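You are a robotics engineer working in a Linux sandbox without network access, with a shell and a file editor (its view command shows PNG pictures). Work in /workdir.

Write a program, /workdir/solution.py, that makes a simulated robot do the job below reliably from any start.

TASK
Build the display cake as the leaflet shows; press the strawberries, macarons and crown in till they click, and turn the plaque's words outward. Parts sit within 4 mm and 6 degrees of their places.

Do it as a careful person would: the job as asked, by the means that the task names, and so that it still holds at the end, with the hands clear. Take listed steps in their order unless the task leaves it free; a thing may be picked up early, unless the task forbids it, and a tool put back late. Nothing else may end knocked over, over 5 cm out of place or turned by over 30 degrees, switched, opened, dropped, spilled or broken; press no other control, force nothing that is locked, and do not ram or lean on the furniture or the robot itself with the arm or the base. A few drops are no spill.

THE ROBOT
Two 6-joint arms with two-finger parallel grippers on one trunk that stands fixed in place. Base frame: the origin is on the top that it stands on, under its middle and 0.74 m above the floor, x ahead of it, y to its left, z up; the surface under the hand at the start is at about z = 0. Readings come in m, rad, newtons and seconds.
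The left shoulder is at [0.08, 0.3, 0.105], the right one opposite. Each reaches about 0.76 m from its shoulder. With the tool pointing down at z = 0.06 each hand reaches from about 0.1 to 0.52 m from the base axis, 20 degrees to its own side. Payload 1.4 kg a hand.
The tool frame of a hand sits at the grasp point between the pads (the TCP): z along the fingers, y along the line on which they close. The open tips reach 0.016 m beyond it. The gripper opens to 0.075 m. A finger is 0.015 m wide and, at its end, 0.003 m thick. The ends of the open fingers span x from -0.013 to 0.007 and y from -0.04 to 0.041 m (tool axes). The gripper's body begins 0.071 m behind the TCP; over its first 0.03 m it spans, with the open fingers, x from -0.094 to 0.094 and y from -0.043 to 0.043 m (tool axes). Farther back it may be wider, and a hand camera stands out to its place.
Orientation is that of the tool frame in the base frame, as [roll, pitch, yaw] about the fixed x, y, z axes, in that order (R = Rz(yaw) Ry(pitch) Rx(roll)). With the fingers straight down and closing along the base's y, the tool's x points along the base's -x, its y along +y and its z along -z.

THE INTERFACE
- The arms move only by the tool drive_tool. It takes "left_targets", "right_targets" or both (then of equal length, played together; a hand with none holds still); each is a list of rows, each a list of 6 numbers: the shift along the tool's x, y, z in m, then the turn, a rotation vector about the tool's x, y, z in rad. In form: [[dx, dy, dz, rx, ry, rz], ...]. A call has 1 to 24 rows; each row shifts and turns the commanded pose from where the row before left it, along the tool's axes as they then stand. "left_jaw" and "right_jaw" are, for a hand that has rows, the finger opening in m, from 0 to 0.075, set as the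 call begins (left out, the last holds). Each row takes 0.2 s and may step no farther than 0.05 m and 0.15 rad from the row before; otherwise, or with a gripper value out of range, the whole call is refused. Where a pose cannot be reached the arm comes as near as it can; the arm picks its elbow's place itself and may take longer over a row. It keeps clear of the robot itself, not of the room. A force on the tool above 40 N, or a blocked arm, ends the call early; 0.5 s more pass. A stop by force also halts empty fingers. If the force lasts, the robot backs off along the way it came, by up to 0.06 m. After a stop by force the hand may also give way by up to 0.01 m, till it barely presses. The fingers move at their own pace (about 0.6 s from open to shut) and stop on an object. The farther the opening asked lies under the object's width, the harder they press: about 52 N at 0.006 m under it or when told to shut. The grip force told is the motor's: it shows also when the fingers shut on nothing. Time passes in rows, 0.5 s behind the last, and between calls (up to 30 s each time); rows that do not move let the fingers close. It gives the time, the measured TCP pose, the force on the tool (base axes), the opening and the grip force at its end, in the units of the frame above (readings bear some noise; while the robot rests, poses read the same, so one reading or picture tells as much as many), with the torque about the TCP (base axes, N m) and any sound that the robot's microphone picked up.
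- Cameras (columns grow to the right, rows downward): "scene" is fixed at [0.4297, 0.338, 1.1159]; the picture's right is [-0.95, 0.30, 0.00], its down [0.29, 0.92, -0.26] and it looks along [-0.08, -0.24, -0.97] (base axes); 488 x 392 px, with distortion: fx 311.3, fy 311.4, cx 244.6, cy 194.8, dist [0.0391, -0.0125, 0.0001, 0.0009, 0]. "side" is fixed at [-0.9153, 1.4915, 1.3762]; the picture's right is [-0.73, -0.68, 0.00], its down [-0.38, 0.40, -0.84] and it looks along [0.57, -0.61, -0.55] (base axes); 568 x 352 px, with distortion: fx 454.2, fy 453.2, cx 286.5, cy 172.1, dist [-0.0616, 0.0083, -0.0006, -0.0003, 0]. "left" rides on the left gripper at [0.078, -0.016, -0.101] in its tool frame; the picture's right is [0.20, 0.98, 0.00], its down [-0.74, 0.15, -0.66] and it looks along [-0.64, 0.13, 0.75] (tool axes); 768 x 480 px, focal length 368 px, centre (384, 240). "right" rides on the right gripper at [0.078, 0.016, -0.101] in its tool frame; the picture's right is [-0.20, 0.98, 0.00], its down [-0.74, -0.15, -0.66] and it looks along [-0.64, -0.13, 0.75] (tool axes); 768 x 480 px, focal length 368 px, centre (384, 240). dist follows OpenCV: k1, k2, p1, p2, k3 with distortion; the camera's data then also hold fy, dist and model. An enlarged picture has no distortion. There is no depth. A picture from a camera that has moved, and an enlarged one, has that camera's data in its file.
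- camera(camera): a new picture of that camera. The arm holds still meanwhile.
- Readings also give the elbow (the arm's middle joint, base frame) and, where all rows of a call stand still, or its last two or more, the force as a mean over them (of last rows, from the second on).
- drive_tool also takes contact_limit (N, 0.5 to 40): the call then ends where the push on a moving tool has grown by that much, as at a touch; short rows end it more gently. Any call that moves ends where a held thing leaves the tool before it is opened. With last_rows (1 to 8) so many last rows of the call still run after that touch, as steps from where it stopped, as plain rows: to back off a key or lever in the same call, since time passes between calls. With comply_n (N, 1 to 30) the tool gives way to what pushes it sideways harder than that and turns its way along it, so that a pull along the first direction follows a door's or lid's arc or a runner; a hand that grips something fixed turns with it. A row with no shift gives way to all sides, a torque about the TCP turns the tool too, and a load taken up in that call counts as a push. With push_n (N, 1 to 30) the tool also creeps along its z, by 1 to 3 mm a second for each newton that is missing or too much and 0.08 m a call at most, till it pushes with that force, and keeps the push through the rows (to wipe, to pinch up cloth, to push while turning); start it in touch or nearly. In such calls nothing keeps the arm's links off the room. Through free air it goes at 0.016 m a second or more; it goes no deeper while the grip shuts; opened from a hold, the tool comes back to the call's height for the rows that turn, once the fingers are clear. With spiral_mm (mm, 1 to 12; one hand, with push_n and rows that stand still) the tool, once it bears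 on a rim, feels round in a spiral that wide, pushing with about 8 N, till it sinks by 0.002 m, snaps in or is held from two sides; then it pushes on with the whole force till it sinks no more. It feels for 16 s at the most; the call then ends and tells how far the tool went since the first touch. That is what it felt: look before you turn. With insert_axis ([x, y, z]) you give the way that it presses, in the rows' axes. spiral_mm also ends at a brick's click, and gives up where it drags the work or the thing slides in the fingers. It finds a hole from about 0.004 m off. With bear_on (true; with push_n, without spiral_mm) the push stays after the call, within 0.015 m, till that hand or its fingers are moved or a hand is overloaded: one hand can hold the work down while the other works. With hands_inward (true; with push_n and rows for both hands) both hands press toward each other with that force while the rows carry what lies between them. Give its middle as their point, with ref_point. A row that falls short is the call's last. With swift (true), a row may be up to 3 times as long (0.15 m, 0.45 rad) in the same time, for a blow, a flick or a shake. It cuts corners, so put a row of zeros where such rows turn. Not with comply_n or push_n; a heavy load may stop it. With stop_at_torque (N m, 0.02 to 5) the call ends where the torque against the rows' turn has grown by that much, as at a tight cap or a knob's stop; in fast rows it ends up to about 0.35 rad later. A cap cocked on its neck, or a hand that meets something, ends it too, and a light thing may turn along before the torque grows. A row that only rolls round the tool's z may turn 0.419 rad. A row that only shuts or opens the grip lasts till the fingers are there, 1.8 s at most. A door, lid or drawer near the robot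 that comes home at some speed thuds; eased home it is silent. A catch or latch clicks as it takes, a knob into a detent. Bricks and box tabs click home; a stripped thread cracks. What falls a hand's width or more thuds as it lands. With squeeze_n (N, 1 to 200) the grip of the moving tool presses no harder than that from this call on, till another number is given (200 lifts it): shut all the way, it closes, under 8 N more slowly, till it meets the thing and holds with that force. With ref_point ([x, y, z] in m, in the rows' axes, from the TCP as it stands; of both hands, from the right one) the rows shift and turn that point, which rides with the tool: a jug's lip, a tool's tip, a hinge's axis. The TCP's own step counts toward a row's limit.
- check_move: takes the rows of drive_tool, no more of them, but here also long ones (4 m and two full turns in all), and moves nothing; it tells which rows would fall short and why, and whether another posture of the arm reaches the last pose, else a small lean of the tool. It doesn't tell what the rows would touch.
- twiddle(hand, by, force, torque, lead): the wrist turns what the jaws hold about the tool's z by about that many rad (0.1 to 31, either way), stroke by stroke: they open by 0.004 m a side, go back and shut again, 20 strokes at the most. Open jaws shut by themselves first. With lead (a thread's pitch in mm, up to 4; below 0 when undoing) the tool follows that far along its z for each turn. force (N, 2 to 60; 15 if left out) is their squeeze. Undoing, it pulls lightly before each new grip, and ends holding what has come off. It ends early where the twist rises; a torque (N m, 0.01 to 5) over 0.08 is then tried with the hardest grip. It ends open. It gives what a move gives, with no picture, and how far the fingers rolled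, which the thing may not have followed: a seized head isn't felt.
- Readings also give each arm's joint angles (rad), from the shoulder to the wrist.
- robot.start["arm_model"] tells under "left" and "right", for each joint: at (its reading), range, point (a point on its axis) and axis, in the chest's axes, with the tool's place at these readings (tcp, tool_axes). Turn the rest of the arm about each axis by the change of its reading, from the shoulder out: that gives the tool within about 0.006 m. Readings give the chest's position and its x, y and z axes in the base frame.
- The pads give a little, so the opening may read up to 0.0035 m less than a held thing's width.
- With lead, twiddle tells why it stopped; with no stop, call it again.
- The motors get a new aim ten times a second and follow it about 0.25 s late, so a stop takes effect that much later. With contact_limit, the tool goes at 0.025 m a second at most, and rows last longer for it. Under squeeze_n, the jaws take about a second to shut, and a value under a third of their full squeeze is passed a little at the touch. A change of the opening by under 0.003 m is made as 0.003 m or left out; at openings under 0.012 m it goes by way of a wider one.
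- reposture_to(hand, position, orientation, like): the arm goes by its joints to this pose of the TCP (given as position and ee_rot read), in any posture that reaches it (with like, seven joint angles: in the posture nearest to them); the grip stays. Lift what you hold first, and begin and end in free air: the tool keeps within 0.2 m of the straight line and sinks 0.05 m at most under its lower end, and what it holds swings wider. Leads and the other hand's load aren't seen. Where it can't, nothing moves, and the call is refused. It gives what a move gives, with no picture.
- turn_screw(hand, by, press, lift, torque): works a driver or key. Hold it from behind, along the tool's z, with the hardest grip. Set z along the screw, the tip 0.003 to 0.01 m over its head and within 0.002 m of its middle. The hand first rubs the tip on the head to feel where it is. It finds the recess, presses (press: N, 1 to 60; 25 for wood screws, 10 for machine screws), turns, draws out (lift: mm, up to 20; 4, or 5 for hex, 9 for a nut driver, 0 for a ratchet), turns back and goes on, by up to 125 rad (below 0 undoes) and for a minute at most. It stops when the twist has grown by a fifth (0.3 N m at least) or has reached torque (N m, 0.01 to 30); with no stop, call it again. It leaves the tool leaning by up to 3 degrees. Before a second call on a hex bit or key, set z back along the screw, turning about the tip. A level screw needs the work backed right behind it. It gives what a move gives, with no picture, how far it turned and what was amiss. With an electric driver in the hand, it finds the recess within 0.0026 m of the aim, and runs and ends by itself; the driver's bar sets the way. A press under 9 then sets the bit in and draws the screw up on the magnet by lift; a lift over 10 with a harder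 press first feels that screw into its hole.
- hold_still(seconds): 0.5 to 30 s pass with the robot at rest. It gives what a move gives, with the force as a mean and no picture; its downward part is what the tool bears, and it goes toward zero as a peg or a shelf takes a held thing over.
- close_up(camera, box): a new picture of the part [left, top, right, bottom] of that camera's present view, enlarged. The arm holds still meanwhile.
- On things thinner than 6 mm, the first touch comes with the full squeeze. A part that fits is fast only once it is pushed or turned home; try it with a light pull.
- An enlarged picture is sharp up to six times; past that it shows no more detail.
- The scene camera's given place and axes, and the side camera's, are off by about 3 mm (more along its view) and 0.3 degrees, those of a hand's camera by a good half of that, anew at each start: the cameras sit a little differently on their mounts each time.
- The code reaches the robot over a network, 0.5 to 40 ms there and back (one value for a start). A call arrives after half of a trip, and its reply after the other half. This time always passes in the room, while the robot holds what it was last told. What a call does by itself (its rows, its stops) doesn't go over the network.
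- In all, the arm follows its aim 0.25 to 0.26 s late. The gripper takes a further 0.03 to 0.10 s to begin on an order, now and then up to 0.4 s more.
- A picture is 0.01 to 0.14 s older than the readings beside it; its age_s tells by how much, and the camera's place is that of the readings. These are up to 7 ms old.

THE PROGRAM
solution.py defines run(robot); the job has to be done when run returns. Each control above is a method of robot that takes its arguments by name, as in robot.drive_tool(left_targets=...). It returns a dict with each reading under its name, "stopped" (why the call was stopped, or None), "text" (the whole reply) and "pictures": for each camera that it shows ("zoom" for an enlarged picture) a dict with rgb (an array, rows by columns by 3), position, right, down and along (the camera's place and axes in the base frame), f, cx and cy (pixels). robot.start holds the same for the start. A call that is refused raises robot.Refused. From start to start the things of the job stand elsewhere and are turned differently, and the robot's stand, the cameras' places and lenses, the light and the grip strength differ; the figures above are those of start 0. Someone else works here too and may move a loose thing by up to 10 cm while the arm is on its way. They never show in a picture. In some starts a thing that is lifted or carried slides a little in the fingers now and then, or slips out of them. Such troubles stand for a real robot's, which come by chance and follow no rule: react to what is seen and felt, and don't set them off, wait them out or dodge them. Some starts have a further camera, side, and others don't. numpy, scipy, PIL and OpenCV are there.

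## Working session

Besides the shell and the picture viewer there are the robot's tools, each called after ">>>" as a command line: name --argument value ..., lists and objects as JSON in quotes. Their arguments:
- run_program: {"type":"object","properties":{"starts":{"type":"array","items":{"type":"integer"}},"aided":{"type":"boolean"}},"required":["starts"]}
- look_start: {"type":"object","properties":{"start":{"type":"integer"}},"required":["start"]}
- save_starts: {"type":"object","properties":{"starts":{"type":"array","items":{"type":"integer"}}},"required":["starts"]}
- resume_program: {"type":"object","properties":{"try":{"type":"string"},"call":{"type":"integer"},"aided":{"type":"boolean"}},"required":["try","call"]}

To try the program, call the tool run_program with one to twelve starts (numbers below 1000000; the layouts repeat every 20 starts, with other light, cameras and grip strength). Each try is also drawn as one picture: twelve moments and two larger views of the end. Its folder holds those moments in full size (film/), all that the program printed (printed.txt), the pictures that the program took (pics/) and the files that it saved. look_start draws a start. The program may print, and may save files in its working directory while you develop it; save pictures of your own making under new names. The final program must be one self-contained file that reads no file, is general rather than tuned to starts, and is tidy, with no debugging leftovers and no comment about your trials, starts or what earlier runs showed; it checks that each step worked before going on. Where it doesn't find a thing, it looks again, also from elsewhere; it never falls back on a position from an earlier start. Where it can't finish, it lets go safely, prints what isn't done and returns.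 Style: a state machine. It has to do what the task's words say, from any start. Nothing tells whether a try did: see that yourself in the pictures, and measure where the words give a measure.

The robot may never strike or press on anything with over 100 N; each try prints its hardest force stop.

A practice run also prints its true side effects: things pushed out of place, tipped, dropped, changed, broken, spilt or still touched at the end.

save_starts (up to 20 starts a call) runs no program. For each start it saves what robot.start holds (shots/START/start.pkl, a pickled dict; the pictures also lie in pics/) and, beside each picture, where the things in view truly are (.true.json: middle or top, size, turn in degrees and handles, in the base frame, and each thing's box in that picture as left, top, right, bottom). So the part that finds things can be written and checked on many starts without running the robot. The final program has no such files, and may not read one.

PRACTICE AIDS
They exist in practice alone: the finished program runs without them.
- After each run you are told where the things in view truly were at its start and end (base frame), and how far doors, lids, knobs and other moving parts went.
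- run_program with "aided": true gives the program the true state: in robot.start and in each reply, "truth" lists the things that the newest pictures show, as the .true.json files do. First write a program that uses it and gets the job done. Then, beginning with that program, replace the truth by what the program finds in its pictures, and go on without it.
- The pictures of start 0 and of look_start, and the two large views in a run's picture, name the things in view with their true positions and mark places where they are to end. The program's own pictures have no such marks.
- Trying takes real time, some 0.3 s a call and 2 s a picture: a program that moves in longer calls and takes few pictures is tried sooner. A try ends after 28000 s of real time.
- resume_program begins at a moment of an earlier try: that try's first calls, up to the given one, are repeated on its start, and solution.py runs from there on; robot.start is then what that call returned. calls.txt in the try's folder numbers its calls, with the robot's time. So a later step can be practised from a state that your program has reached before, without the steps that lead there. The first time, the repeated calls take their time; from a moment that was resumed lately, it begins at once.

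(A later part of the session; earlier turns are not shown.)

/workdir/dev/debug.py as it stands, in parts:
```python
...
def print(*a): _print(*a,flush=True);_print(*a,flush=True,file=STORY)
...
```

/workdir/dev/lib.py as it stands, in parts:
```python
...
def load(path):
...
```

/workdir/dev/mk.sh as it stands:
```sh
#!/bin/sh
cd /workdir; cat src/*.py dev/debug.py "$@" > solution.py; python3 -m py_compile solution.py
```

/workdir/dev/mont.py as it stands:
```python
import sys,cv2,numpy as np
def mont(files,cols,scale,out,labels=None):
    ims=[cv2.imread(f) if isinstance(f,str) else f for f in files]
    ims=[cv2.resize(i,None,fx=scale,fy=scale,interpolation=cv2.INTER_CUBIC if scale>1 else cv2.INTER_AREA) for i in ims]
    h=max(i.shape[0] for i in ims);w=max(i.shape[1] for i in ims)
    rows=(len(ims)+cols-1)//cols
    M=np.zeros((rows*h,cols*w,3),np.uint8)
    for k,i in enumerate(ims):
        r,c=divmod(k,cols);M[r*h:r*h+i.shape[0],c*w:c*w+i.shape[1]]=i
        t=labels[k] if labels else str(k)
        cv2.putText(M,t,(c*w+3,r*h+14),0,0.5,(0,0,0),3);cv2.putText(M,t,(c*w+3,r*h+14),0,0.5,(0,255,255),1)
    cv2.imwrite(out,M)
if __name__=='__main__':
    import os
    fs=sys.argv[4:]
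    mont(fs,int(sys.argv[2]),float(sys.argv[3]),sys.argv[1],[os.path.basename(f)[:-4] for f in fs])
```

View /workdir/view/a.png

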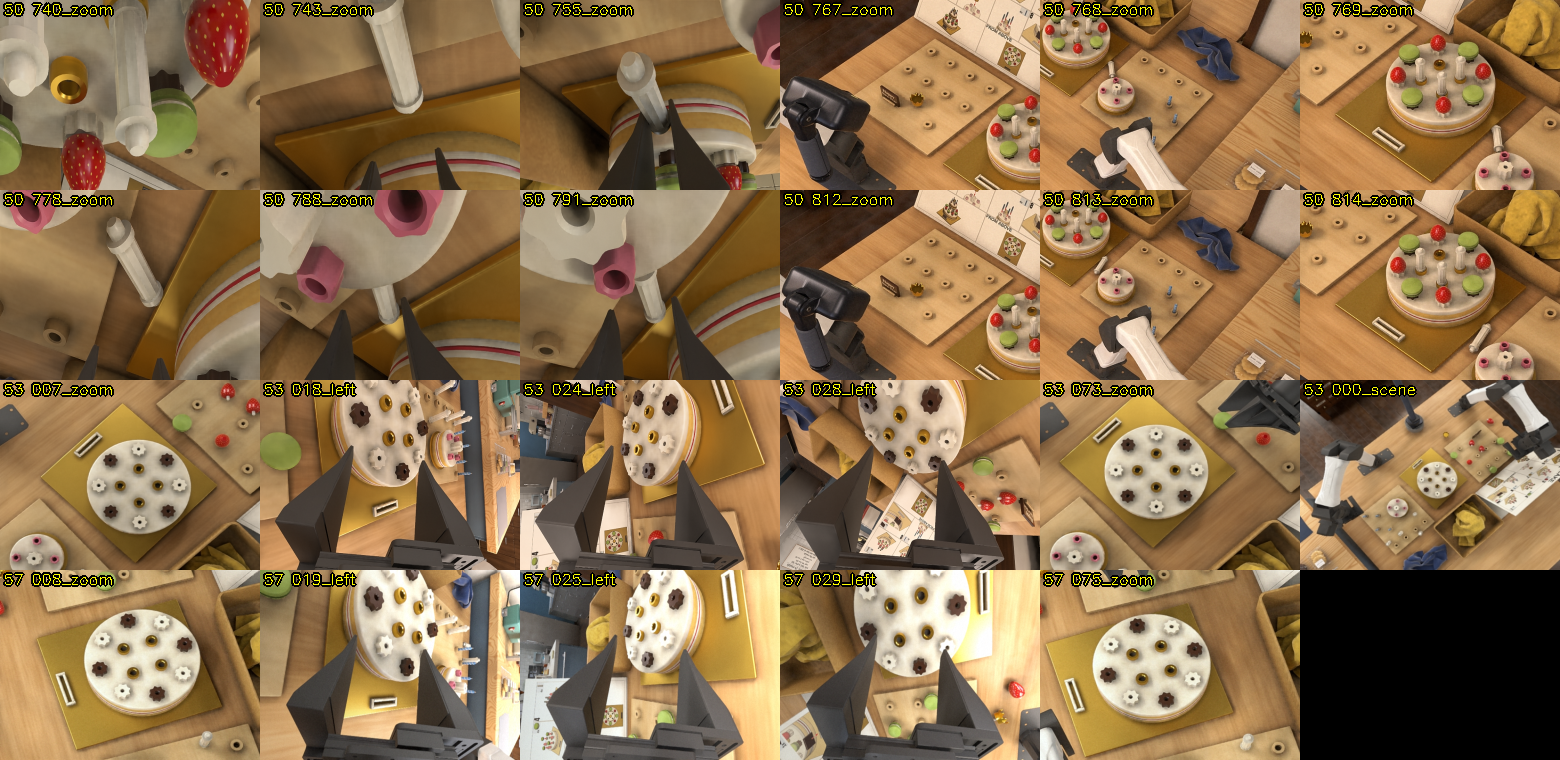

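>>> run_program --starts '[1010,2030,1013,1017,1019,1002,1006,1016,1001,1018]' --aided false

```text
start 1010: the program ran to its end; ended at 999 s after 1033 calls; force stops 0; side effects: none; picture: runs/029_start1010/film.png
truly, at the start (base frame, m): display cake middle [0.336, 0.051, 0.039], turned -91.0 degrees; cake pillar middle [0.356, -0.118, 0.018], turned -5.0 degrees; cake pillar middle [0.402, -0.323, 0.046], turned 144.0 degrees; cake pillar middle [0.373, -0.256, 0.046], turned -46.0 degrees; cake pillar middle [0.427, -0.393, 0.036], turned 90.0 degrees; upper tier middle [0.27, -0.173, 0.051], turned 85.0 degrees; model candle middle [0.352, -0.297, 0.039], turned -91.0 degrees; greeting plaque middle [0.26, 0.392, 0.03], turned -91.0 degrees; model strawberry middle [0.321, 0.424, 0.023], turned -66.0 degrees; model macaron middle [0.416, 0.488, 0.015], turned 35.0 degrees; model strawberry middle [0.345, 0.337, 0.024], turned 60.0 degrees; model macaron middle [0.276, 0.217, 0.025], turned 112.0 degrees; model strawberry middle [0.352, 0.506, 0.013], turned -51.0 degrees; model macaron middle [0.434, 0.308, 0.027], turned -91.0 degrees; model strawberry middle [0.172, 0.324, 0.014], turned -103.0 degrees; model macaron middle [0.462, 0.24, 0.025], turned -129.0 degrees
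truly, at the end (base frame, m): display cake middle [0.336, 0.051, 0.039], turned -91.0 degrees; cake pillar middle [0.388, 0.076, 0.104], turned 180.0 degrees; cake pillar middle [0.336, 0.026, 0.104], turned 135.0 degrees; cake pillar middle [0.388, 0.025, 0.104], turned -91.0 degrees; cake pillar middle [0.336, 0.077, 0.104], turned 132.0 degrees; upper tier middle [0.362, 0.051, 0.172], turned 90.0 degrees; model candle middle [0.388, 0.076, 0.213], turned -38.0 degrees; model candle middle [0.336, 0.077, 0.213], turned -50.0 degrees; model candle middle [0.387, 0.025, 0.213], turned -87.0 degrees; model candle middle [0.336, 0.025, 0.213], turned 10.0 degrees; greeting plaque middle [0.22, 0.052, 0.028], turned -91.0 degrees; model strawberry middle [0.307, -0.003, 0.091], turned 171.0 degrees; model macaron middle [0.361, -0.026, 0.084], turned 10.0 degrees; model strawberry middle [0.417, 0.105, 0.091], turned 143.0 degrees; model macaron middle [0.285, 0.052, 0.084], turned 51.0 degrees; model strawberry middle [0.416, -0.004, 0.091], turned 154.0 degrees
The cake is built.

start 2030: the program ran to its end; ended at 1091 s after 1136 calls; force stops 0; side effects: none; picture: runs/029_start2030/film.png
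truly, at the start (base frame, m): display cake middle [0.336, 0.051, 0.039], turned -91.0 degrees; cake pillar middle [0.356, -0.118, 0.018], turned -5.0 degrees; cake pillar middle [0.402, -0.323, 0.046], turned 144.0 degrees; cake pillar middle [0.373, -0.256, 0.046], turned -46.0 degrees; cake pillar middle [0.427, -0.393, 0.036], turned 90.0 degrees; upper tier middle [0.27, -0.173, 0.051], turned 85.0 degrees; model candle middle [0.352, -0.297, 0.039], turned -91.0 degrees; model candle middle [0.312, -0.343, 0.039], turned -91.0 degrees; model candle middle [0.257, -0.296, 0.039], turned -91.0 degrees; model candle middle [0.217, -0.342, 0.039], turned -91.0 degrees; greeting plaque middle [0.26, 0.392, 0.03], turned -91.0 degrees; model strawberry middle [0.321, 0.424, 0.023], turned -66.0 degrees; model macaron middle [0.416, 0.488, 0.015], turned 35.0 degrees; model strawberry middle [0.345, 0.337, 0.024], turned 60.0 degrees; model macaron middle [0.276, 0.217, 0.025], turned 112.0 degrees; model strawberry middle [0.352, 0.506, 0.013], turned -51.0 degrees
truly, at the end (base frame, m): display cake middle [0.336, 0.051, 0.039], turned -91.0 degrees; cake pillar middle [0.337, 0.077, 0.104], turned 163.0 degrees; cake pillar middle [0.387, 0.026, 0.104], turned -14.0 degrees; cake pillar middle [0.336, 0.026, 0.104], turned 117.0 degrees; upper tier middle [0.362, 0.052, 0.172], turned 90.0 degrees; model candle middle [0.387, 0.077, 0.213], turned -43.0 degrees; model candle middle [0.336, 0.077, 0.213], turned -46.0 degrees; model candle middle [0.387, 0.026, 0.213], turned -87.0 degrees; model candle middle [0.336, 0.026, 0.213], turned 18.0 degrees; greeting plaque middle [0.22, 0.053, 0.028], turned -91.0 degrees; model strawberry middle [0.307, -0.003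, 0.091], turned 153.0 degrees; model macaron middle [0.361, -0.026, 0.084], turned -77.0 degrees; model strawberry middle [0.308, 0.106, 0.091], turned -172.0 degrees; model macaron middle [0.285, 0.052, 0.084], turned 93.0 degrees; model strawberry middle [0.416, -0.004, 0.091], turned 155.0 degrees; model macaron middle [0.439, 0.05, 0.084], turned -150.0 degrees
The cake is built.

start 1013: the program ran to its end; ended at 930 s after 1014 calls; force stops 0; side effects: none; picture: runs/029_start1013/film.png
truly, at the start (base frame, m): display cake middle [0.319, -0.112, 0.039], turned -81.0 degrees; cake pillar middle [0.473, -0.496, 0.046], turned -165.0 degrees; cake pillar middle [0.427, -0.306, 0.046], turned -29.0 degrees; cake pillar middle [0.523, -0.343, 0.046], turned 147.0 degrees; cake pillar middle [0.467, -0.421, 0.046], turned 83.0 degrees; upper tier middle [0.35, -0.355, 0.051], turned -84.0 degrees; model candle middle [0.419, -0.452, 0.039], turned -84.0 degrees; model candle middle [0.384, -0.502, 0.039], turned -84.0 degrees; model candle middle [0.325, -0.461, 0.039], turned -84.0 degrees; model candle middle [0.289, -0.512, 0.039], turned -84.0 degrees; greeting plaque middle [0.253, 0.223, 0.03], turned -84.0 degrees; model strawberry middle [0.23, 0.338, 0.014], turned 150.0 degrees; model macaron middle [0.446, 0.298, 0.025], turned 31.0 degrees; model strawberry middle [0.28, 0.171, 0.023], turned 96.0 degrees; model macaron middle [0.36, 0.298, 0.025], turned 13.0 degrees; model strawberry middle [0.338, 0.191, 0.024], turned 157.0 degrees
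truly, at the end (base frame, m): display cake middle [0.319, -0.113, 0.039], turned -81.0 degrees; cake pillar middle [0.366, -0.079, 0.104], turned -114.0 degrees; cake pillar middle [0.374, -0.129, 0.104], turned -53.0 degrees; cake pillar middle [0.316, -0.087, 0.104], turned -149.0 degrees; cake pillar middle [0.324, -0.138, 0.104], turned 114.0 degrees; upper tier middle [0.345, -0.108, 0.172], turned -82.0 degrees; model candle middle [0.374, -0.13, 0.213], turned -30.0 degrees; model candle middle [0.366, -0.079, 0.213], turned -33.0 degrees; model candle middle [0.316, -0.087, 0.213], turned -78.0 degrees; model candle middle [0.323, -0.137, 0.213], turned -29.0 degrees; greeting plaque middle [0.205, -0.13, 0.028], turned -81.0 degrees; model strawberry middle [0.39, -0.046, 0.091], turned -69.0 degrees; model macaron middle [0.333, -0.032, 0.084], turned -27.0 degrees; model strawberry middle [0.299, -0.171, 0.091], turned 133.0 degrees; model macaron middle [0.357, -0.185, 0.084], turned 3.0 degrees; model strawberry middle [0.407, -0.154, 0.091], turned 104.0 degrees
pick: the macaron isn't where it was
The cake is built.

start 1017: the program ran to its end; ended at 1075 s after 1143 calls; force stops 0; side effects: none; picture: runs/029_start1017/film.png
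truly, at the start (base frame, m): display cake middle [0.298, -0.087, 0.039], turned -92.0 degrees; cake pillar middle [0.369, -0.362, 0.046], turned 61.0 degrees; cake pillar middle [0.294, -0.52, 0.036], turned -140.0 degrees; cake pillar middle [0.358, -0.556, 0.009], turned 2.0 degrees; cake pillar middle [0.371, -0.27, 0.046], turned -164.0 degrees; upper tier middle [0.208, -0.311, 0.051], turned 124.0 degrees; model candle middle [0.324, -0.437, 0.039], turned -95.0 degrees; model candle middle [0.281, -0.48, 0.039], turned -95.0 degrees; model candle middle [0.229, -0.429, 0.039], turned -95.0 degrees; model candle middle [0.186, -0.473, 0.039], turned -95.0 degrees; greeting plaque middle [0.279, 0.257, 0.03], turned -95.0 degrees; model strawberry middle [0.317, 0.387, 0.013], turned 112.0 degrees; model macaron middle [0.415, 0.346, 0.015], turned 171.0 degrees; model strawberry middle [0.318, 0.19, 0.024], turned -154.0 degrees; model macaron middle [0.411, 0.222, 0.023], turned 49.0 degrees; model strawberry middle [0.251, 0.327, 0.024], turned 175.0 degrees
truly, at the end (base frame, m): display cake middle [0.298, -0.087, 0.039], turned -92.0 degrees; cake pillar middle [0.298, -0.113, 0.104], turned 60.0 degrees; cake pillar middle [0.348, -0.115, 0.104], turned -13.0 degrees; cake pillar middle [0.299, -0.062, 0.104], turned -47.0 degrees; cake pillar middle [0.351, -0.064, 0.104], turned -79.0 degrees; upper tier middle [0.323, -0.088, 0.172], turned 87.0 degrees; model candle middle [0.299, -0.061, 0.213], turned -66.0 degrees; model candle middle [0.348, -0.115, 0.213], turned -39.0 degrees; model candle middle [0.35, -0.064, 0.213], turned -44.0 degrees; model candle middle [0.297, -0.112, 0.213], turned -52.0 degrees; greeting plaque middle [0.182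, -0.084, 0.028], turned -92.0 degrees; model strawberry middle [0.268, -0.141, 0.091], turned 130.0 degrees; model macaron middle [0.247, -0.086, 0.084], turned 146.0 degrees; model strawberry middle [0.377, -0.144, 0.091], turned 115.0 degrees; model macaron middle [0.322, -0.165, 0.084], turned 27.0 degrees; model strawberry middle [0.38, -0.035, 0.091], turned 73.0 degrees
The cake is built.

start 1019: the program ran to its end; ended at 1056 s after 1062 calls; force stops 0; side effects: none; picture: runs/029_start1019/film.png
truly, at the start (base frame, m): display cake middle [0.25, -0.039, 0.039], turned -90.0 degrees; cake pillar middle [0.407, -0.349, 0.019], turned -152.0 degrees; cake pillar middle [0.37, -0.5, 0.036], turned -176.0 degrees; cake pillar middle [0.395, -0.224, 0.046], turned 112.0 degrees; cake pillar middle [0.252, -0.176, 0.013], turned -39.0 degrees; upper tier middle [0.308, -0.304, 0.051], turned -92.0 degrees; model candle middle [0.364, -0.41, 0.039], turned -92.0 degrees; model candle middle [0.322, -0.455, 0.039], turned -92.0 degrees; greeting plaque middle [0.289, 0.282, 0.03], turned -92.0 degrees; model strawberry middle [0.173, 0.261, 0.013], turned 156.0 degrees; model macaron middle [0.465, 0.321, 0.027], turned -92.0 degrees; model strawberry middle [0.349, 0.25, 0.023], turned 39.0 degrees; model macaron middle [0.494, 0.251, 0.025], turned -22.0 degrees; model strawberry middle [0.303, 0.402, 0.015], turned 80.0 degrees; model macaron middle [0.461, 0.193, 0.027], turned -92.0 degrees; model strawberry middle [0.379, 0.135, 0.034], turned -92.0 degrees
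truly, at the end (base frame, m): display cake middle [0.25, -0.039, 0.039], turned -90.0 degrees; cake pillar middle [0.25, -0.065, 0.104], turned 45.0 degrees; cake pillar middle [0.302, -0.065, 0.104], turned -138.0 degrees; cake pillar middle [0.302, -0.013, 0.104], turned -161.0 degrees; cake pillar middle [0.251, -0.014, 0.104], turned -62.0 degrees; upper tier middle [0.277, -0.039, 0.172], turned -90.0 degrees; model candle middle [0.251, -0.014, 0.213], turned -56.0 degrees; model candle middle [0.303, -0.065, 0.213], turned -40.0 degrees; model candle middle [0.302, -0.014, 0.213], turned -42.0 degrees; model candle middle [0.252, -0.065, 0.213], turned -39.0 degrees; greeting plaque middle [0.135, -0.04, 0.028], turned -90.0 degrees; model strawberry middle [0.331, 0.015, 0.091], turned 144.0 degrees; model macaron middle [0.199, -0.039, 0.084], turned -99.0 degrees; model strawberry middle [0.331, -0.094, 0.091], turned 113.0 degrees; model macaron middle [0.276, -0.116, 0.084], turned -53.0 degrees; model strawberry middle [0.222, -0.094, 0.091], turned -136.0 degrees
The cake is built.

start 1002: the program ran to its end; ended at 1084 s after 1045 calls; force stops 0; side effects: none; picture: runs/029_start1002/film.png
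truly, at the start (base frame, m): display cake middle [0.303, 0.096, 0.039], turned -82.0 degrees; cake pillar middle [0.396, -0.213, 0.046], turned 99.0 degrees; cake pillar middle [0.398, -0.155, 0.046], turned -10.0 degrees; cake pillar middle [0.283, -0.291, 0.046], turned -34.0 degrees; cake pillar middle [0.45, -0.335, 0.036], turned 12.0 degrees; upper tier middle [0.277, -0.118, 0.051], turned -84.0 degrees; model candle middle [0.358, -0.249, 0.039], turned -90.0 degrees; model candle middle [0.318, -0.296, 0.039], turned -90.0 degrees; model candle middle [0.263, -0.25, 0.039], turned -90.0 degrees; model candle middle [0.223, -0.297, 0.039], turned -90.0 degrees; greeting plaque middle [0.253, 0.438, 0.03], turned -90.0 degrees; model strawberry middle [0.204, 0.508, 0.023], turned 112.0 degrees; model macaron middle [0.459, 0.495, 0.023], turned -23.0 degrees; model strawberry middle [0.302, 0.536, 0.013], turned -23.0 degrees; model macaron middle [0.428, 0.422, 0.027], turned -90.0 degrees; model strawberry middle [0.299, 0.474, 0.023], turned 31.0 degrees
truly, at the end (base frame, m): display cake middle [0.303, 0.097, 0.039], turned -82.0 degrees; cake pillar middle [0.308, 0.072, 0.104], turned 75.0 degrees; cake pillar middle [0.3, 0.122, 0.104], turned 67.0 degrees; cake pillar middle [0.358, 0.079, 0.104], turned -9.0 degrees; cake pillar middle [0.351, 0.13, 0.104], turned 50.0 degrees; upper tier middle [0.329, 0.1, 0.172], turned -81.0 degrees; model candle middle [0.35, 0.129, 0.213], turned -70.0 degrees; model candle middle [0.358, 0.079, 0.213], turned -55.0 degrees; model candle middle [0.308, 0.071, 0.213], turned -86.0 degrees; model candle middle [0.3, 0.121, 0.213], turned -52.0 degrees; greeting plaque middle [0.188, 0.081, 0.028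], turned -82.0 degrees; model strawberry middle [0.375, 0.162, 0.091], turned 119.0 degrees; model macaron middle [0.34, 0.024, 0.084], turned -46.0 degrees; model strawberry middle [0.267, 0.146, 0.091], turned 123.0 degrees; model macaron middle [0.318, 0.177, 0.084], turned -120.0 degrees; model strawberry middle [0.391, 0.054, 0.091], turned 155.0 degrees
The cake is built.

start 1006: the program ran to its end; ended at 1020 s after 1095 calls; force stops 0; side effects: none; picture: runs/029_start1006/film.png
truly, at the start (base frame, m): display cake middle [0.364, -0.109, 0.039], turned -80.0 degrees; cake pillar middle [0.421, -0.238, 0.016], turned 176.0 degrees; cake pillar middle [0.503, -0.264, 0.046], turned 46.0 degrees; cake pillar middle [0.445, -0.528, 0.046], turned -82.0 degrees; cake pillar middle [0.443, -0.305, 0.046], turned -11.0 degrees; upper tier middle [0.34, -0.366, 0.051], turned -87.0 degrees; model candle middle [0.435, -0.459, 0.039], turned -83.0 degrees; model candle middle [0.4, -0.51, 0.039], turned -83.0 degrees; model candle middle [0.34, -0.47, 0.039], turned -83.0 degrees; model candle middle [0.306, -0.521, 0.039], turned -83.0 degrees; greeting plaque middle [0.254, 0.213, 0.03], turned -83.0 degrees; model strawberry middle [0.218, 0.319, 0.014], turned 172.0 degrees; model macaron middle [0.395, 0.273, 0.025], turned -169.0 degrees; model strawberry middle [0.18, 0.131, 0.013], turned 147.0 degrees; model macaron middle [0.387, 0.21, 0.025], turned -83.0 degrees; model strawberry middle [0.358, 0.143, 0.034], turned -83.0 degrees
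truly, at the end (base frame, m): display cake middle [0.364, -0.109, 0.039], turned -80.0 degrees; cake pillar middle [0.36, -0.084, 0.104], turned -88.0 degrees; cake pillar middle [0.419, -0.126, 0.104], turned 57.0 degrees; cake pillar middle [0.411, -0.076, 0.104], turned -28.0 degrees; cake pillar middle [0.369, -0.134, 0.104], turned -11.0 degrees; upper tier middle [0.39, -0.105, 0.172], turned 10.0 degrees; model candle middle [0.42, -0.125, 0.213], turned -36.0 degrees; model candle middle [0.36, -0.084, 0.213], turned -109.0 degrees; model candle middle [0.411, -0.075, 0.213], turned -32.0 degrees; model candle middle [0.37, -0.134, 0.213], turned -34.0 degrees; greeting plaque middle [0.25, -0.129, 0.028], turned -80.0 degrees; model strawberry middle [0.346, -0.168, 0.091], turned 118.0 degrees; model macaron middle [0.403, -0.181, 0.084], turned -155.0 degrees; model strawberry middle [0.453, -0.149, 0.091], turned -126.0 degrees; model macaron middle [0.466, -0.092, 0.084], turned -52.0 degrees; model strawberry middle [0.327, -0.061, 0.091], turned -7.0 degrees
place: the left hand has met something
The cake is built.

start 1016: the program ran to its end; ended at 831 s after 838 calls; force stops 0; side effects: none; picture: runs/029_start1016/film.png
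truly, at the start (base frame, m): display cake middle [0.327, 0.028, 0.039], turned -84.0 degrees; cake pillar middle [0.513, -0.311, 0.046], turned -167.0 degrees; cake pillar middle [0.335, -0.318, 0.046], turned -147.0 degrees; cake pillar middle [0.456, -0.293, 0.046], turned -32.0 degrees; cake pillar middle [0.433, -0.367, 0.046], turned -65.0 degrees; upper tier middle [0.323, -0.193, 0.051], turned -116.0 degrees; model candle middle [0.397, -0.327, 0.039], turned -87.0 degrees; model candle middle [0.36, -0.376, 0.039], turned -87.0 degrees; model candle middle [0.302, -0.332, 0.039], turned -87.0 degrees; model candle middle [0.265, -0.382, 0.039], turned -87.0 degrees; greeting plaque middle [0.255, 0.354, 0.03], turned -87.0 degrees; model strawberry middle [0.165, 0.246, 0.013], turned -95.0 degrees; model macaron middle [0.418, 0.463, 0.013], turned 71.0 degrees; model strawberry middle [0.286, 0.491, 0.013], turned 70.0 degrees; model macaron middle [0.345, 0.195, 0.025], turned 110.0 degrees; model strawberry middle [0.295, 0.316, 0.024], turned 21.0 degrees
truly, at the end (base frame, m): display cake middle [0.326, 0.029, 0.039], turned -84.0 degrees; cake pillar middle [0.513, -0.311, 0.046], turned -167.0 degrees; cake pillar middle [0.325, 0.055, 0.104], turned -124.0 degrees; cake pillar middle [0.38, 0.009, 0.104], turned -16.0 degrees; cake pillar middle [0.33, 0.004, 0.104], turned -72.0 degrees; upper tier middle [0.323, -0.193, 0.051], turned -116.0 degrees; model candle middle [0.397, -0.327, 0.039], turned -87.0 degrees; model candle middle [0.36, -0.376, 0.039], turned -87.0 degrees; model candle middle [0.302, -0.332, 0.039], turned -87.0 degrees; model candle middle [0.265, -0.382, 0.039], turned -87.0 degrees; greeting plaque middle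 [0.211, 0.018, 0.028], turned -84.0 degrees; model strawberry middle [0.401, 0.091, 0.091], turned 98.0 degrees; model macaron middle [0.275, 0.024, 0.084], turned -112.0 degrees; model strawberry middle [0.303, -0.028, 0.091], turned 178.0 degrees; model macaron middle [0.36, -0.045, 0.084], turned 68.0 degrees; model strawberry middle [0.292, 0.081, 0.091], turned 124.0 degrees
pick: the strawberry isn't where it was
search: the left hand has met something
Not done: pillar, tier, crown, candle, candle, candle, candle

start 1001: the program ran to its end; ended at 1194 s after 1214 calls; force stops 0; side effects: none; picture: runs/029_start1001/film.png
truly, at the start (base frame, m): display cake middle [0.303, 0.026, 0.039], turned -86.0 degrees; cake pillar middle [0.446, -0.2, 0.046], turned -43.0 degrees; cake pillar middle [0.41, -0.407, 0.036], turned -113.0 degrees; cake pillar middle [0.351, -0.18, 0.046], turned 119.0 degrees; cake pillar middle [0.521, -0.374, 0.012], turned 112.0 degrees; upper tier middle [0.248, -0.232, 0.051], turned 42.0 degrees; model candle middle [0.349, -0.323, 0.039], turned -86.0 degrees; model candle middle [0.312, -0.372, 0.039], turned -86.0 degrees; model candle middle [0.254, -0.328, 0.039], turned -86.0 degrees; model candle middle [0.217, -0.378, 0.039], turned -86.0 degrees; greeting plaque middle [0.207, 0.358, 0.03], turned -86.0 degrees; model strawberry middle [0.243, 0.465, 0.013], turned -138.0 degrees; model macaron middle [0.392, 0.465, 0.015], turned -173.0 degrees; model strawberry middle [0.208, 0.466, 0.014], turned 31.0 degrees; model macaron middle [0.238, 0.189, 0.025], turned -23.0 degrees; model strawberry middle [0.277, 0.431, 0.024], turned 148.0 degrees
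truly, at the end (base frame, m): display cake middle [0.304, 0.026, 0.039], turned -86.0 degrees; cake pillar middle [0.306, 0.0, 0.104], turned -24.0 degrees; cake pillar middle [0.357, 0.004, 0.104], turned -64.0 degrees; cake pillar middle [0.354, 0.054, 0.104], turned 118.0 degrees; cake pillar middle [0.302, 0.051, 0.104], turned 136.0 degrees; upper tier middle [0.33, 0.028, 0.172], turned 94.0 degrees; model candle middle [0.353, 0.055, 0.213], turned 39.0 degrees; model candle middle [0.306, 0.001, 0.213], turned 41.0 degrees; model candle middle [0.357, 0.004, 0.213], turned 33.0 degrees; model candle middle [0.303, 0.052, 0.213], turned 31.0 degrees; greeting plaque middle [0.188, 0.018, 0.028], turned -87.0 degrees; model strawberry middle [0.271, 0.078, 0.091], turned 153.0 degrees; model macaron middle [0.406, 0.033, 0.084], turned 64.0 degrees; model strawberry middle [0.38, 0.085, 0.091], turned 177.0 degrees; model macaron middle [0.324, 0.104, 0.084], turned -70.0 degrees; model strawberry middle [0.279, -0.031, 0.091], turned 137.0 degrees
hand_over: the right hand has met something
hand_over: the right hand has met something
hand_over: the right camera doesn't find the strawberry in the other hand
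pick: the tier isn't where it was
The cake is built.

start 1018: the program ran to its end; ended at 1060 s after 1105 calls; force stops 0; side effects: none; picture: runs/029_start1018/film.png
truly, at the start (base frame, m): display cake middle [0.365, -0.012, 0.039], turned -84.0 degrees; cake pillar middle [0.593, -0.319, 0.01], turned -70.0 degrees; cake pillar middle [0.492, -0.304, 0.046], turned 14.0 degrees; cake pillar middle [0.5, -0.477, 0.009], turned -164.0 degrees; cake pillar middle [0.461, -0.348, 0.046], turned 16.0 degrees; upper tier middle [0.351, -0.26, 0.051], turned -84.0 degrees; model candle middle [0.421, -0.356, 0.039], turned -84.0 degrees; model candle middle [0.386, -0.407, 0.039], turned -84.0 degrees; model candle middle [0.327, -0.366, 0.039], turned -84.0 degrees; model candle middle [0.292, -0.417, 0.039], turned -84.0 degrees; greeting plaque middle [0.25, 0.318, 0.03], turned -84.0 degrees; model strawberry middle [0.286, 0.272, 0.024], turned 107.0 degrees; model macaron middle [0.359, 0.396, 0.025], turned -165.0 degrees; model strawberry middle [0.174, 0.214, 0.013], turned -7.0 degrees; model macaron middle [0.426, 0.318, 0.027], turned -84.0 degrees; model strawberry middle [0.353, 0.247, 0.034], turned -84.0 degrees
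truly, at the end (base frame, m): display cake middle [0.365, -0.012, 0.039], turned -84.0 degrees; cake pillar middle [0.419, -0.032, 0.104], turned -118.0 degrees; cake pillar middle [0.368, -0.038, 0.104], turned 90.0 degrees; cake pillar middle [0.363, 0.013, 0.104], turned 77.0 degrees; upper tier middle [0.391, -0.01, 0.172], turned 6.0 degrees; model candle middle [0.413, 0.017, 0.213], turned -100.0 degrees; model candle middle [0.368, -0.038, 0.213], turned -86.0 degrees; model candle middle [0.362, 0.013, 0.213], turned -96.0 degrees; model candle middle [0.418, -0.033, 0.213], turned -79.0 degrees; greeting plaque middle [0.249, -0.024, 0.028], turned -84.0 degrees; model strawberry middle [0.342, -0.069, 0.091], turned -12.0 degrees; model macaron middle [0.314, -0.018, 0.084], turned 116.0 degrees; model strawberry middle [0.439, 0.05, 0.091], turned 138.0 degrees; model macaron middle [0.468, -0.002, 0.084], turned -92.0 degrees; model strawberry middle [0.331, 0.039, 0.091], turned -69.0 degrees; model macaron middle [0.399, -0.086, 0.084], turned -64.0 degrees
hand_over: the right hand has met something
The cake is built.
```

```bash
cd /workdir; python3 - <<'E'
import glob,sys,cv2,json,re
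sys.path.insert(0,'dev');from mont import mont
fs=sorted(glob.glob('runs/029_start1016/pics/*.json'),key=lambda f:int(re.findall(r'pics/(\d+)_',f)[0]))
top=[f for f in fs if json.load(open(f))['position'][2]>0.9]
print([f.split('/')[-1][:-5] for f in top])
z=[f[:-4]+'png' for f in top if 'zoom' in f]
mont([z[2],z[-2]],2,1,'view/a.png',[z[2][-12:],z[-2][-12:]])
E
cat dev/lib.py | head -50; cat dev/sum2.sh
```

```text
['000_scene', '000_side', '004_scene', '005_zoom', '006_zoom', '007_zoom', '052_zoom', '092_zoom', '098_zoom', '099_zoom', '100_zoom', '104_zoom', '105_zoom', '106_zoom', '230_zoom', '231_zoom', '232_zoom', '308_zoom', '309_zoom', '310_zoom', '313_zoom', '314_zoom', '315_zoom', '463_zoom', '464_zoom', '465_zoom', '657_zoom', '658_zoom', '659_zoom', '798_zoom', '799_zoom', '800_zoom', '805_zoom', '806_zoom', '807_zoom', '812_zoom', '813_zoom', '814_zoom', '818_zoom', '819_zoom', '820_zoom', '821_zoom', '822_zoom', '823_zoom', '882_zoom', '883_zoom', '884_zoom']
import pickle,sys,glob,time
sys.path.insert(0,'/workdir/dev')
for _f in sorted(glob.glob('/workdir/src/*.py')): exec(compile(open(_f).read(),_f,'exec'))
from mont import mont
np.set_printoptions(precision=4,suppress=True,linewidth=200)
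def draw(view,items,others=(),scale=1):
    im=np.ascontiguousarray(view.rgb[...,::-1]).astype('u1')
    if scale!=1: im=cv2.resize(im,None,fx=scale,fy=scale,interpolation=cv2.INTER_CUBIC)
    for shape,pose in items:
        pts,n,i,o=outline(view,shape,pose,others,shape.radius<0.1,1500)
        if not len(pts): continue
        px=view.project(apply(pose,pts));off,st=find_edges(view,px,n,i,o,3)
        for p,of,s in zip(px,off,st):
            p=(p+0.5)*scale-0.5
            cv2.circle(im,(int(round(p[0])),int(round(p[1]))),1,(255,0,0) if s>0.15 and abs(of)<1.2 else (255,0,255),-1)
    return im
def survey(s): return pickle.load(open(f'/workdir/runs/{"005" if s<10 else "006"}_start{s}/survey.pkl','rb'))
def true_cake(tr): return frame(rot(2,np.radians(tr[0]['yaw']+90)),np.r_[tr[0]['centre'][:2],0])@frame(p=[0.025,0,0])
PAL=np.array([(255,255,255),(0,0,255),(0,200,0),(255,80,0),(255,120,255),(20,40,110),(0,190,255),(140,220,230),(150,170,170),(90,110,140),(40,40,40),(255,255,0)],'u1')
def labels(v): return PAL[v.odds.argmax(-1)]
def shapes():
    S={k.name:k.shape for k in KINDS};S.update(cake=CAKE,racks=RACKS,station=STATION,f0=FINGER_SHAPES[0],f1=FINGER_SHAPES[1],palm=PALM_SHAPE);return S
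def load(path):
    if not path.endswith('.pkl'): path=glob.glob(path+'*.pkl')[0]
    d=pickle.load(open(path,'rb'));S=shapes()
    if 'jpg' in d: d['rgb']=cv2.imdecode(d['jpg'],1)
    v=View(dict(rgb=d['rgb'],f=d['f'],cx=d['centre'][0]+0.5,cy=d['centre'][1]+0.5),d['pose'],d['white'],[(S[n],T@frame(p=[0,{'f0':.0015,'f1':-.0015}.get(n,0)*('012_' in path),0])) for n,T in d['screens']])
    v.covered=np.unpackbits(d['covered'])[:v.covered.size].reshape(v.covered.shape)
    d['view']=v;d['bodies']=[(S[n],T) for n,T in d['bodies']]
    if d['items']: d['name'],d['pose']=d['items'][0];d['kind']={k.name:k for k in KINDS}.get(d['name'])
    return d
def bundle(make,x0,sx,obs,rounds=6,reaches=(6,4,3,2.5,2.5,2.5),verbose=True):
    """obs: list of [view,pose]; make(x)->pieces"""
    x=np.array(x0,float);sx=np.array(sx,float)
    for r in range(rounds):
        sh=Shape(make(x),0.0008);alt=[Shape(make(x+0.01*e),0.0008) for e in np.eye(len(x))]
        H=np.diag(1/sx**2);g=(np.array(x0)-x)/sx**2;shares=[]
        for o in obs:
            v=o[0];f=fit_pose([v],sh,o[1],reaches=(reaches[r],reaches[r]),creases=True,spread=(0.01,)*3+(0.2,)*3);o[1]=f.pose;shares.append(f.share)
            pts,n,i,out=outline(v,sh,o[1],(),True,900);W=apply(o[1],pts);px=v.project(W);off,st=find_edges(v,px,n,i,out,reaches[r])
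            w=np.where(st>0.08,st,0)/(1+(off/(reaches[r]/2.5))**2)**2
            from scipy.spatial import cKDTree
            # derivative: move points with nearest hull vertices
            d,j=cKDTree(sh.points).query(pts,2);wt=1/(d+1e-5);wt/=wt.sum(1,keepdims=True)
            Jx=np.stack([np.sum((v.project(apply(o[1],pts+np.einsum('nk,nkc->nc',wt,(a.points-sh.points)[j])))-px)*n,1)/0.01 for a in alt],1)
            Jp=np.stack([np.sum((v.project(apply(nudged(o[1],e*1e-5),pts))-px)*n,1)/1e-5 for e in np.eye(6)],1)
            A=Jp.T@(Jp*w[:,None])+np.diag([1e4]*3+[25]*3);B=Jx.T@(Jp*w[:,None]);K=B@np.linalg.inv(A)
            H+=Jx.T@(Jx*w[:,None])-K@B.T;g+=Jx.T@(w*off)-K@(Jp.T@(w*off))
        x=x+np.linalg.solve(H,g)
        if verbose and r in(0,rounds-1): print(x.round(2),np.round(shares,2))
#!/bin/sh
# only the unusual items of a run
python3 dev/sum.py "$@" | tr -d '\n' | sed 's/==/\n==/g; s/  */ /g' | python3 -c "
import sys,re
for l in sys.stdin:
    it=l.strip().split('|')
    print('|'.join(x for x in it if not re.fullmatch(r' \d+ \w+ [LR]-?\d+\(-?\d+\)( H-?\d+)? P\d+\(-?\d+\) in( snap)? ?',re.sub(r' (\d+_held:NONE|LAG\S.*?of \S+|\d+_\w+\(e[0-7] t\d+/\d+\))','',x))))
"
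```

View /workdir/view/a.png

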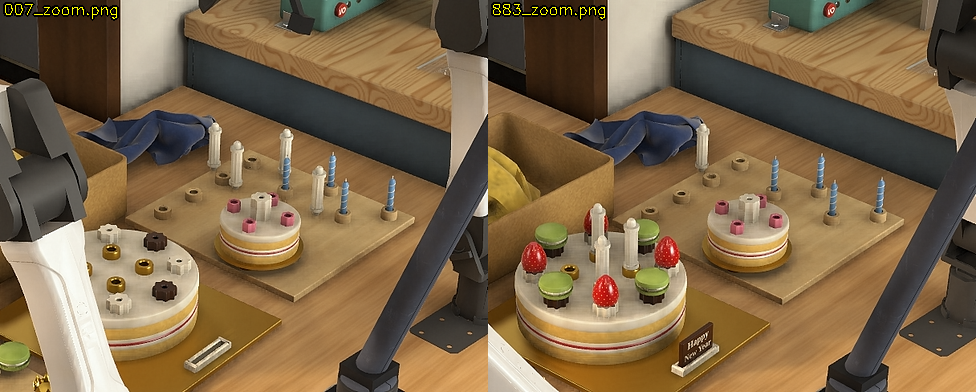

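```bash
cd /workdir && cp solution.py solution_v10.py && dev/mk.sh && echo built
```

```text
built
```

>>> run_program --starts '[1016,1001,1018,1006]' --aided true

```text
start 1016: the program ran to its end; ended at 982 s after 918 calls; force stops 0; side effects: none; picture: runs/030_start1016/film.png
truly, at the start (base frame, m): display cake middle [0.327, 0.028, 0.039], turned -84.0 degrees; cake pillar middle [0.513, -0.311, 0.046], turned -167.0 degrees; cake pillar middle [0.335, -0.318, 0.046], turned -147.0 degrees; cake pillar middle [0.456, -0.293, 0.046], turned -32.0 degrees; cake pillar middle [0.433, -0.367, 0.046], turned -65.0 degrees; upper tier middle [0.323, -0.193, 0.051], turned -116.0 degrees; model candle middle [0.397, -0.327, 0.039], turned -87.0 degrees; model candle middle [0.36, -0.376, 0.039], turned -87.0 degrees; model candle middle [0.302, -0.332, 0.039], turned -87.0 degrees; model candle middle [0.265, -0.382, 0.039], turned -87.0 degrees; greeting plaque middle [0.255, 0.354, 0.03], turned -87.0 degrees; model strawberry middle [0.165, 0.246, 0.013], turned -95.0 degrees; model macaron middle [0.418, 0.463, 0.013], turned 71.0 degrees; model strawberry middle [0.286, 0.491, 0.013], turned 70.0 degrees; model macaron middle [0.345, 0.195, 0.025], turned 110.0 degrees; model strawberry middle [0.295, 0.316, 0.024], turned 21.0 degrees
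truly, at the end (base frame, m): display cake middle [0.327, 0.028, 0.039], turned -84.0 degrees; cake pillar middle [0.326, 0.054, 0.104], turned -66.0 degrees; cake pillar middle [0.33, 0.003, 0.104], turned -114.0 degrees; cake pillar middle [0.381, 0.008, 0.104], turned 5.0 degrees; cake pillar middle [0.443, -0.33, 0.019], turned 18.0 degrees; upper tier middle [0.323, -0.193, 0.051], turned -116.0 degrees; model candle middle [0.397, -0.327, 0.039], turned -87.0 degrees; model candle middle [0.36, -0.376, 0.039], turned -87.0 degrees; model candle middle [0.302, -0.332, 0.039], turned -87.0 degrees; model candle middle [0.265, -0.382, 0.039], turned -87.0 degrees; greeting plaque middle [0.212, 0.017, 0.028], turned -84.0 degrees; model strawberry middle [0.402, 0.091, 0.091], turned -172.0 degrees; model macaron middle [0.276, 0.023, 0.084], turned -141.0 degrees; model strawberry middle [0.293, 0.08, 0.091], turned -170.0 degrees; model macaron middle [0.361, -0.046, 0.084], turned 69.0 degrees; model strawberry middle [0.413, -0.018, 0.091], turned 81.0 degrees
pick: the strawberry isn't where it was
hand_over: the right hand has met something
hand_over: the right fingers missed the strawberry
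recover: the right hand has met something
hand_over: the right hand has met something
hand_over: the left fingers missed the strawberry
pick: the right fingers missed the pillar
Not done: pillar, tier, crown, candle, candle, candle, candle

start 1001: the program ran to its end; ended at 1030 s after 1086 calls; force stops 0; side effects: none; picture: runs/030_start1001/film.png
truly, at the start (base frame, m): display cake middle [0.303, 0.026, 0.039], turned -86.0 degrees; cake pillar middle [0.446, -0.2, 0.046], turned -43.0 degrees; cake pillar middle [0.41, -0.407, 0.036], turned -113.0 degrees; cake pillar middle [0.351, -0.18, 0.046], turned 119.0 degrees; cake pillar middle [0.521, -0.374, 0.012], turned 112.0 degrees; upper tier middle [0.248, -0.232, 0.051], turned 42.0 degrees; model candle middle [0.349, -0.323, 0.039], turned -86.0 degrees; model candle middle [0.312, -0.372, 0.039], turned -86.0 degrees; model candle middle [0.254, -0.328, 0.039], turned -86.0 degrees; model candle middle [0.217, -0.378, 0.039], turned -86.0 degrees; greeting plaque middle [0.207, 0.358, 0.03], turned -86.0 degrees; model strawberry middle [0.243, 0.465, 0.013], turned -138.0 degrees; model macaron middle [0.392, 0.465, 0.015], turned -173.0 degrees; model strawberry middle [0.208, 0.466, 0.014], turned 31.0 degrees; model macaron middle [0.238, 0.189, 0.025], turned -23.0 degrees; model strawberry middle [0.277, 0.431, 0.024], turned 148.0 degrees
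truly, at the end (base frame, m): display cake middle [0.304, 0.026, 0.039], turned -86.0 degrees; cake pillar middle [0.306, 0.0, 0.104], turned -44.0 degrees; cake pillar middle [0.357, 0.004, 0.104], turned -63.0 degrees; cake pillar middle [0.353, 0.055, 0.104], turned 108.0 degrees; cake pillar middle [0.302, 0.051, 0.104], turned -64.0 degrees; upper tier middle [0.33, 0.028, 0.172], turned 4.0 degrees; model candle middle [0.303, 0.052, 0.213], turned -45.0 degrees; model candle middle [0.358, 0.004, 0.213], turned -38.0 degrees; model candle middle [0.354, 0.055, 0.213], turned -84.0 degrees; model candle middle [0.307, 0.001, 0.213], turned 32.0 degrees; greeting plaque middle [0.188, 0.018, 0.028], turned -87.0 degrees; model strawberry middle [0.388, -0.023, 0.091], turned 95.0 degrees; model macaron middle [0.406, 0.033, 0.084], turned 74.0 degrees; model strawberry middle [0.38, 0.085, 0.091], turned 163.0 degrees; model macaron middle [0.324, 0.104, 0.084], turned -69.0 degrees; model strawberry middle [0.279, -0.031, 0.091], turned -53.0 degrees
The cake is built.

start 1018: the program ran to its end; ended at 1175 s after 1199 calls; force stops 1, the hardest at 40 N; side effects: none; picture: runs/030_start1018/film.png
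truly, at the start (base frame, m): display cake middle [0.365, -0.012, 0.039], turned -84.0 degrees; cake pillar middle [0.593, -0.319, 0.01], turned -70.0 degrees; cake pillar middle [0.492, -0.304, 0.046], turned 14.0 degrees; cake pillar middle [0.5, -0.477, 0.009], turned -164.0 degrees; cake pillar middle [0.461, -0.348, 0.046], turned 16.0 degrees; upper tier middle [0.351, -0.26, 0.051], turned -84.0 degrees; model candle middle [0.421, -0.356, 0.039], turned -84.0 degrees; model candle middle [0.386, -0.407, 0.039], turned -84.0 degrees; model candle middle [0.327, -0.366, 0.039], turned -84.0 degrees; model candle middle [0.292, -0.417, 0.039], turned -84.0 degrees; greeting plaque middle [0.25, 0.318, 0.03], turned -84.0 degrees; model strawberry middle [0.286, 0.272, 0.024], turned 107.0 degrees; model macaron middle [0.359, 0.396, 0.025], turned -165.0 degrees; model strawberry middle [0.174, 0.214, 0.013], turned -7.0 degrees; model macaron middle [0.426, 0.318, 0.027], turned -84.0 degrees; model strawberry middle [0.353, 0.247, 0.034], turned -84.0 degrees
truly, at the end (base frame, m): display cake middle [0.365, -0.012, 0.039], turned -84.0 degrees; cake pillar middle [0.413, 0.019, 0.104], turned -97.0 degrees; cake pillar middle [0.368, -0.037, 0.104], turned 94.0 degrees; cake pillar middle [0.363, 0.014, 0.104], turned -37.0 degrees; cake pillar middle [0.419, -0.032, 0.104], turned 96.0 degrees; upper tier middle [0.39, -0.008, 0.172], turned 6.0 degrees; model candle middle [0.418, -0.03, 0.213], turned -90.0 degrees; model candle middle [0.413, 0.02, 0.213], turned -91.0 degrees; model candle middle [0.362, 0.015, 0.213], turned -92.0 degrees; model candle middle [0.368, -0.036, 0.213], turned -82.0 degrees; greeting plaque middle [0.25, -0.024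, 0.028], turned -84.0 degrees; model strawberry middle [0.342, -0.069, 0.091], turned 154.0 degrees; model macaron middle [0.314, -0.018, 0.084], turned 115.0 degrees; model strawberry middle [0.439, 0.05, 0.091], turned 134.0 degrees; model macaron middle [0.468, -0.002, 0.084], turned -70.0 degrees; model strawberry middle [0.331, 0.039, 0.091], turned -74.0 degrees
hand_over: the right fingers missed the strawberry
hand_over: the right hand has met something
check: the plaque isn't in its seat
The cake is built.

start 1006: the program ran to its end; ended at 941 s after 1000 calls; force stops 0; side effects: none; picture: runs/030_start1006/film.png
truly, at the start (base frame, m): display cake middle [0.364, -0.109, 0.039], turned -80.0 degrees; cake pillar middle [0.421, -0.238, 0.016], turned 176.0 degrees; cake pillar middle [0.503, -0.264, 0.046], turned 46.0 degrees; cake pillar middle [0.445, -0.528, 0.046], turned -82.0 degrees; cake pillar middle [0.443, -0.305, 0.046], turned -11.0 degrees; upper tier middle [0.34, -0.366, 0.051], turned -87.0 degrees; model candle middle [0.435, -0.459, 0.039], turned -83.0 degrees; model candle middle [0.4, -0.51, 0.039], turned -83.0 degrees; model candle middle [0.34, -0.47, 0.039], turned -83.0 degrees; model candle middle [0.306, -0.521, 0.039], turned -83.0 degrees; greeting plaque middle [0.254, 0.213, 0.03], turned -83.0 degrees; model strawberry middle [0.218, 0.319, 0.014], turned 172.0 degrees; model macaron middle [0.395, 0.273, 0.025], turned -169.0 degrees; model strawberry middle [0.18, 0.131, 0.013], turned 147.0 degrees; model macaron middle [0.387, 0.21, 0.025], turned -83.0 degrees; model strawberry middle [0.358, 0.143, 0.034], turned -83.0 degrees
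truly, at the end (base frame, m): display cake middle [0.364, -0.109, 0.039], turned -80.0 degrees; cake pillar middle [0.36, -0.084, 0.104], turned -114.0 degrees; cake pillar middle [0.42, -0.126, 0.104], turned 63.0 degrees; cake pillar middle [0.411, -0.075, 0.104], turned -29.0 degrees; cake pillar middle [0.369, -0.134, 0.104], turned -2.0 degrees; upper tier middle [0.39, -0.105, 0.172], turned -81.0 degrees; model candle middle [0.419, -0.126, 0.213], turned -28.0 degrees; model candle middle [0.411, -0.075, 0.213], turned -32.0 degrees; model candle middle [0.361, -0.083, 0.213], turned -98.0 degrees; model candle middle [0.369, -0.134, 0.213], turned -31.0 degrees; greeting plaque middle [0.25, -0.129, 0.028], turned -81.0 degrees; model strawberry middle [0.453, -0.149, 0.091], turned -139.0 degrees; model macaron middle [0.466, -0.092, 0.084], turned 173.0 degrees; model strawberry middle [0.345, -0.168, 0.091], turned -174.0 degrees; model macaron middle [0.314, -0.118, 0.084], turned -26.0 degrees; model strawberry middle [0.327, -0.061, 0.091], turned -50.0 degrees
The cake is built.
```

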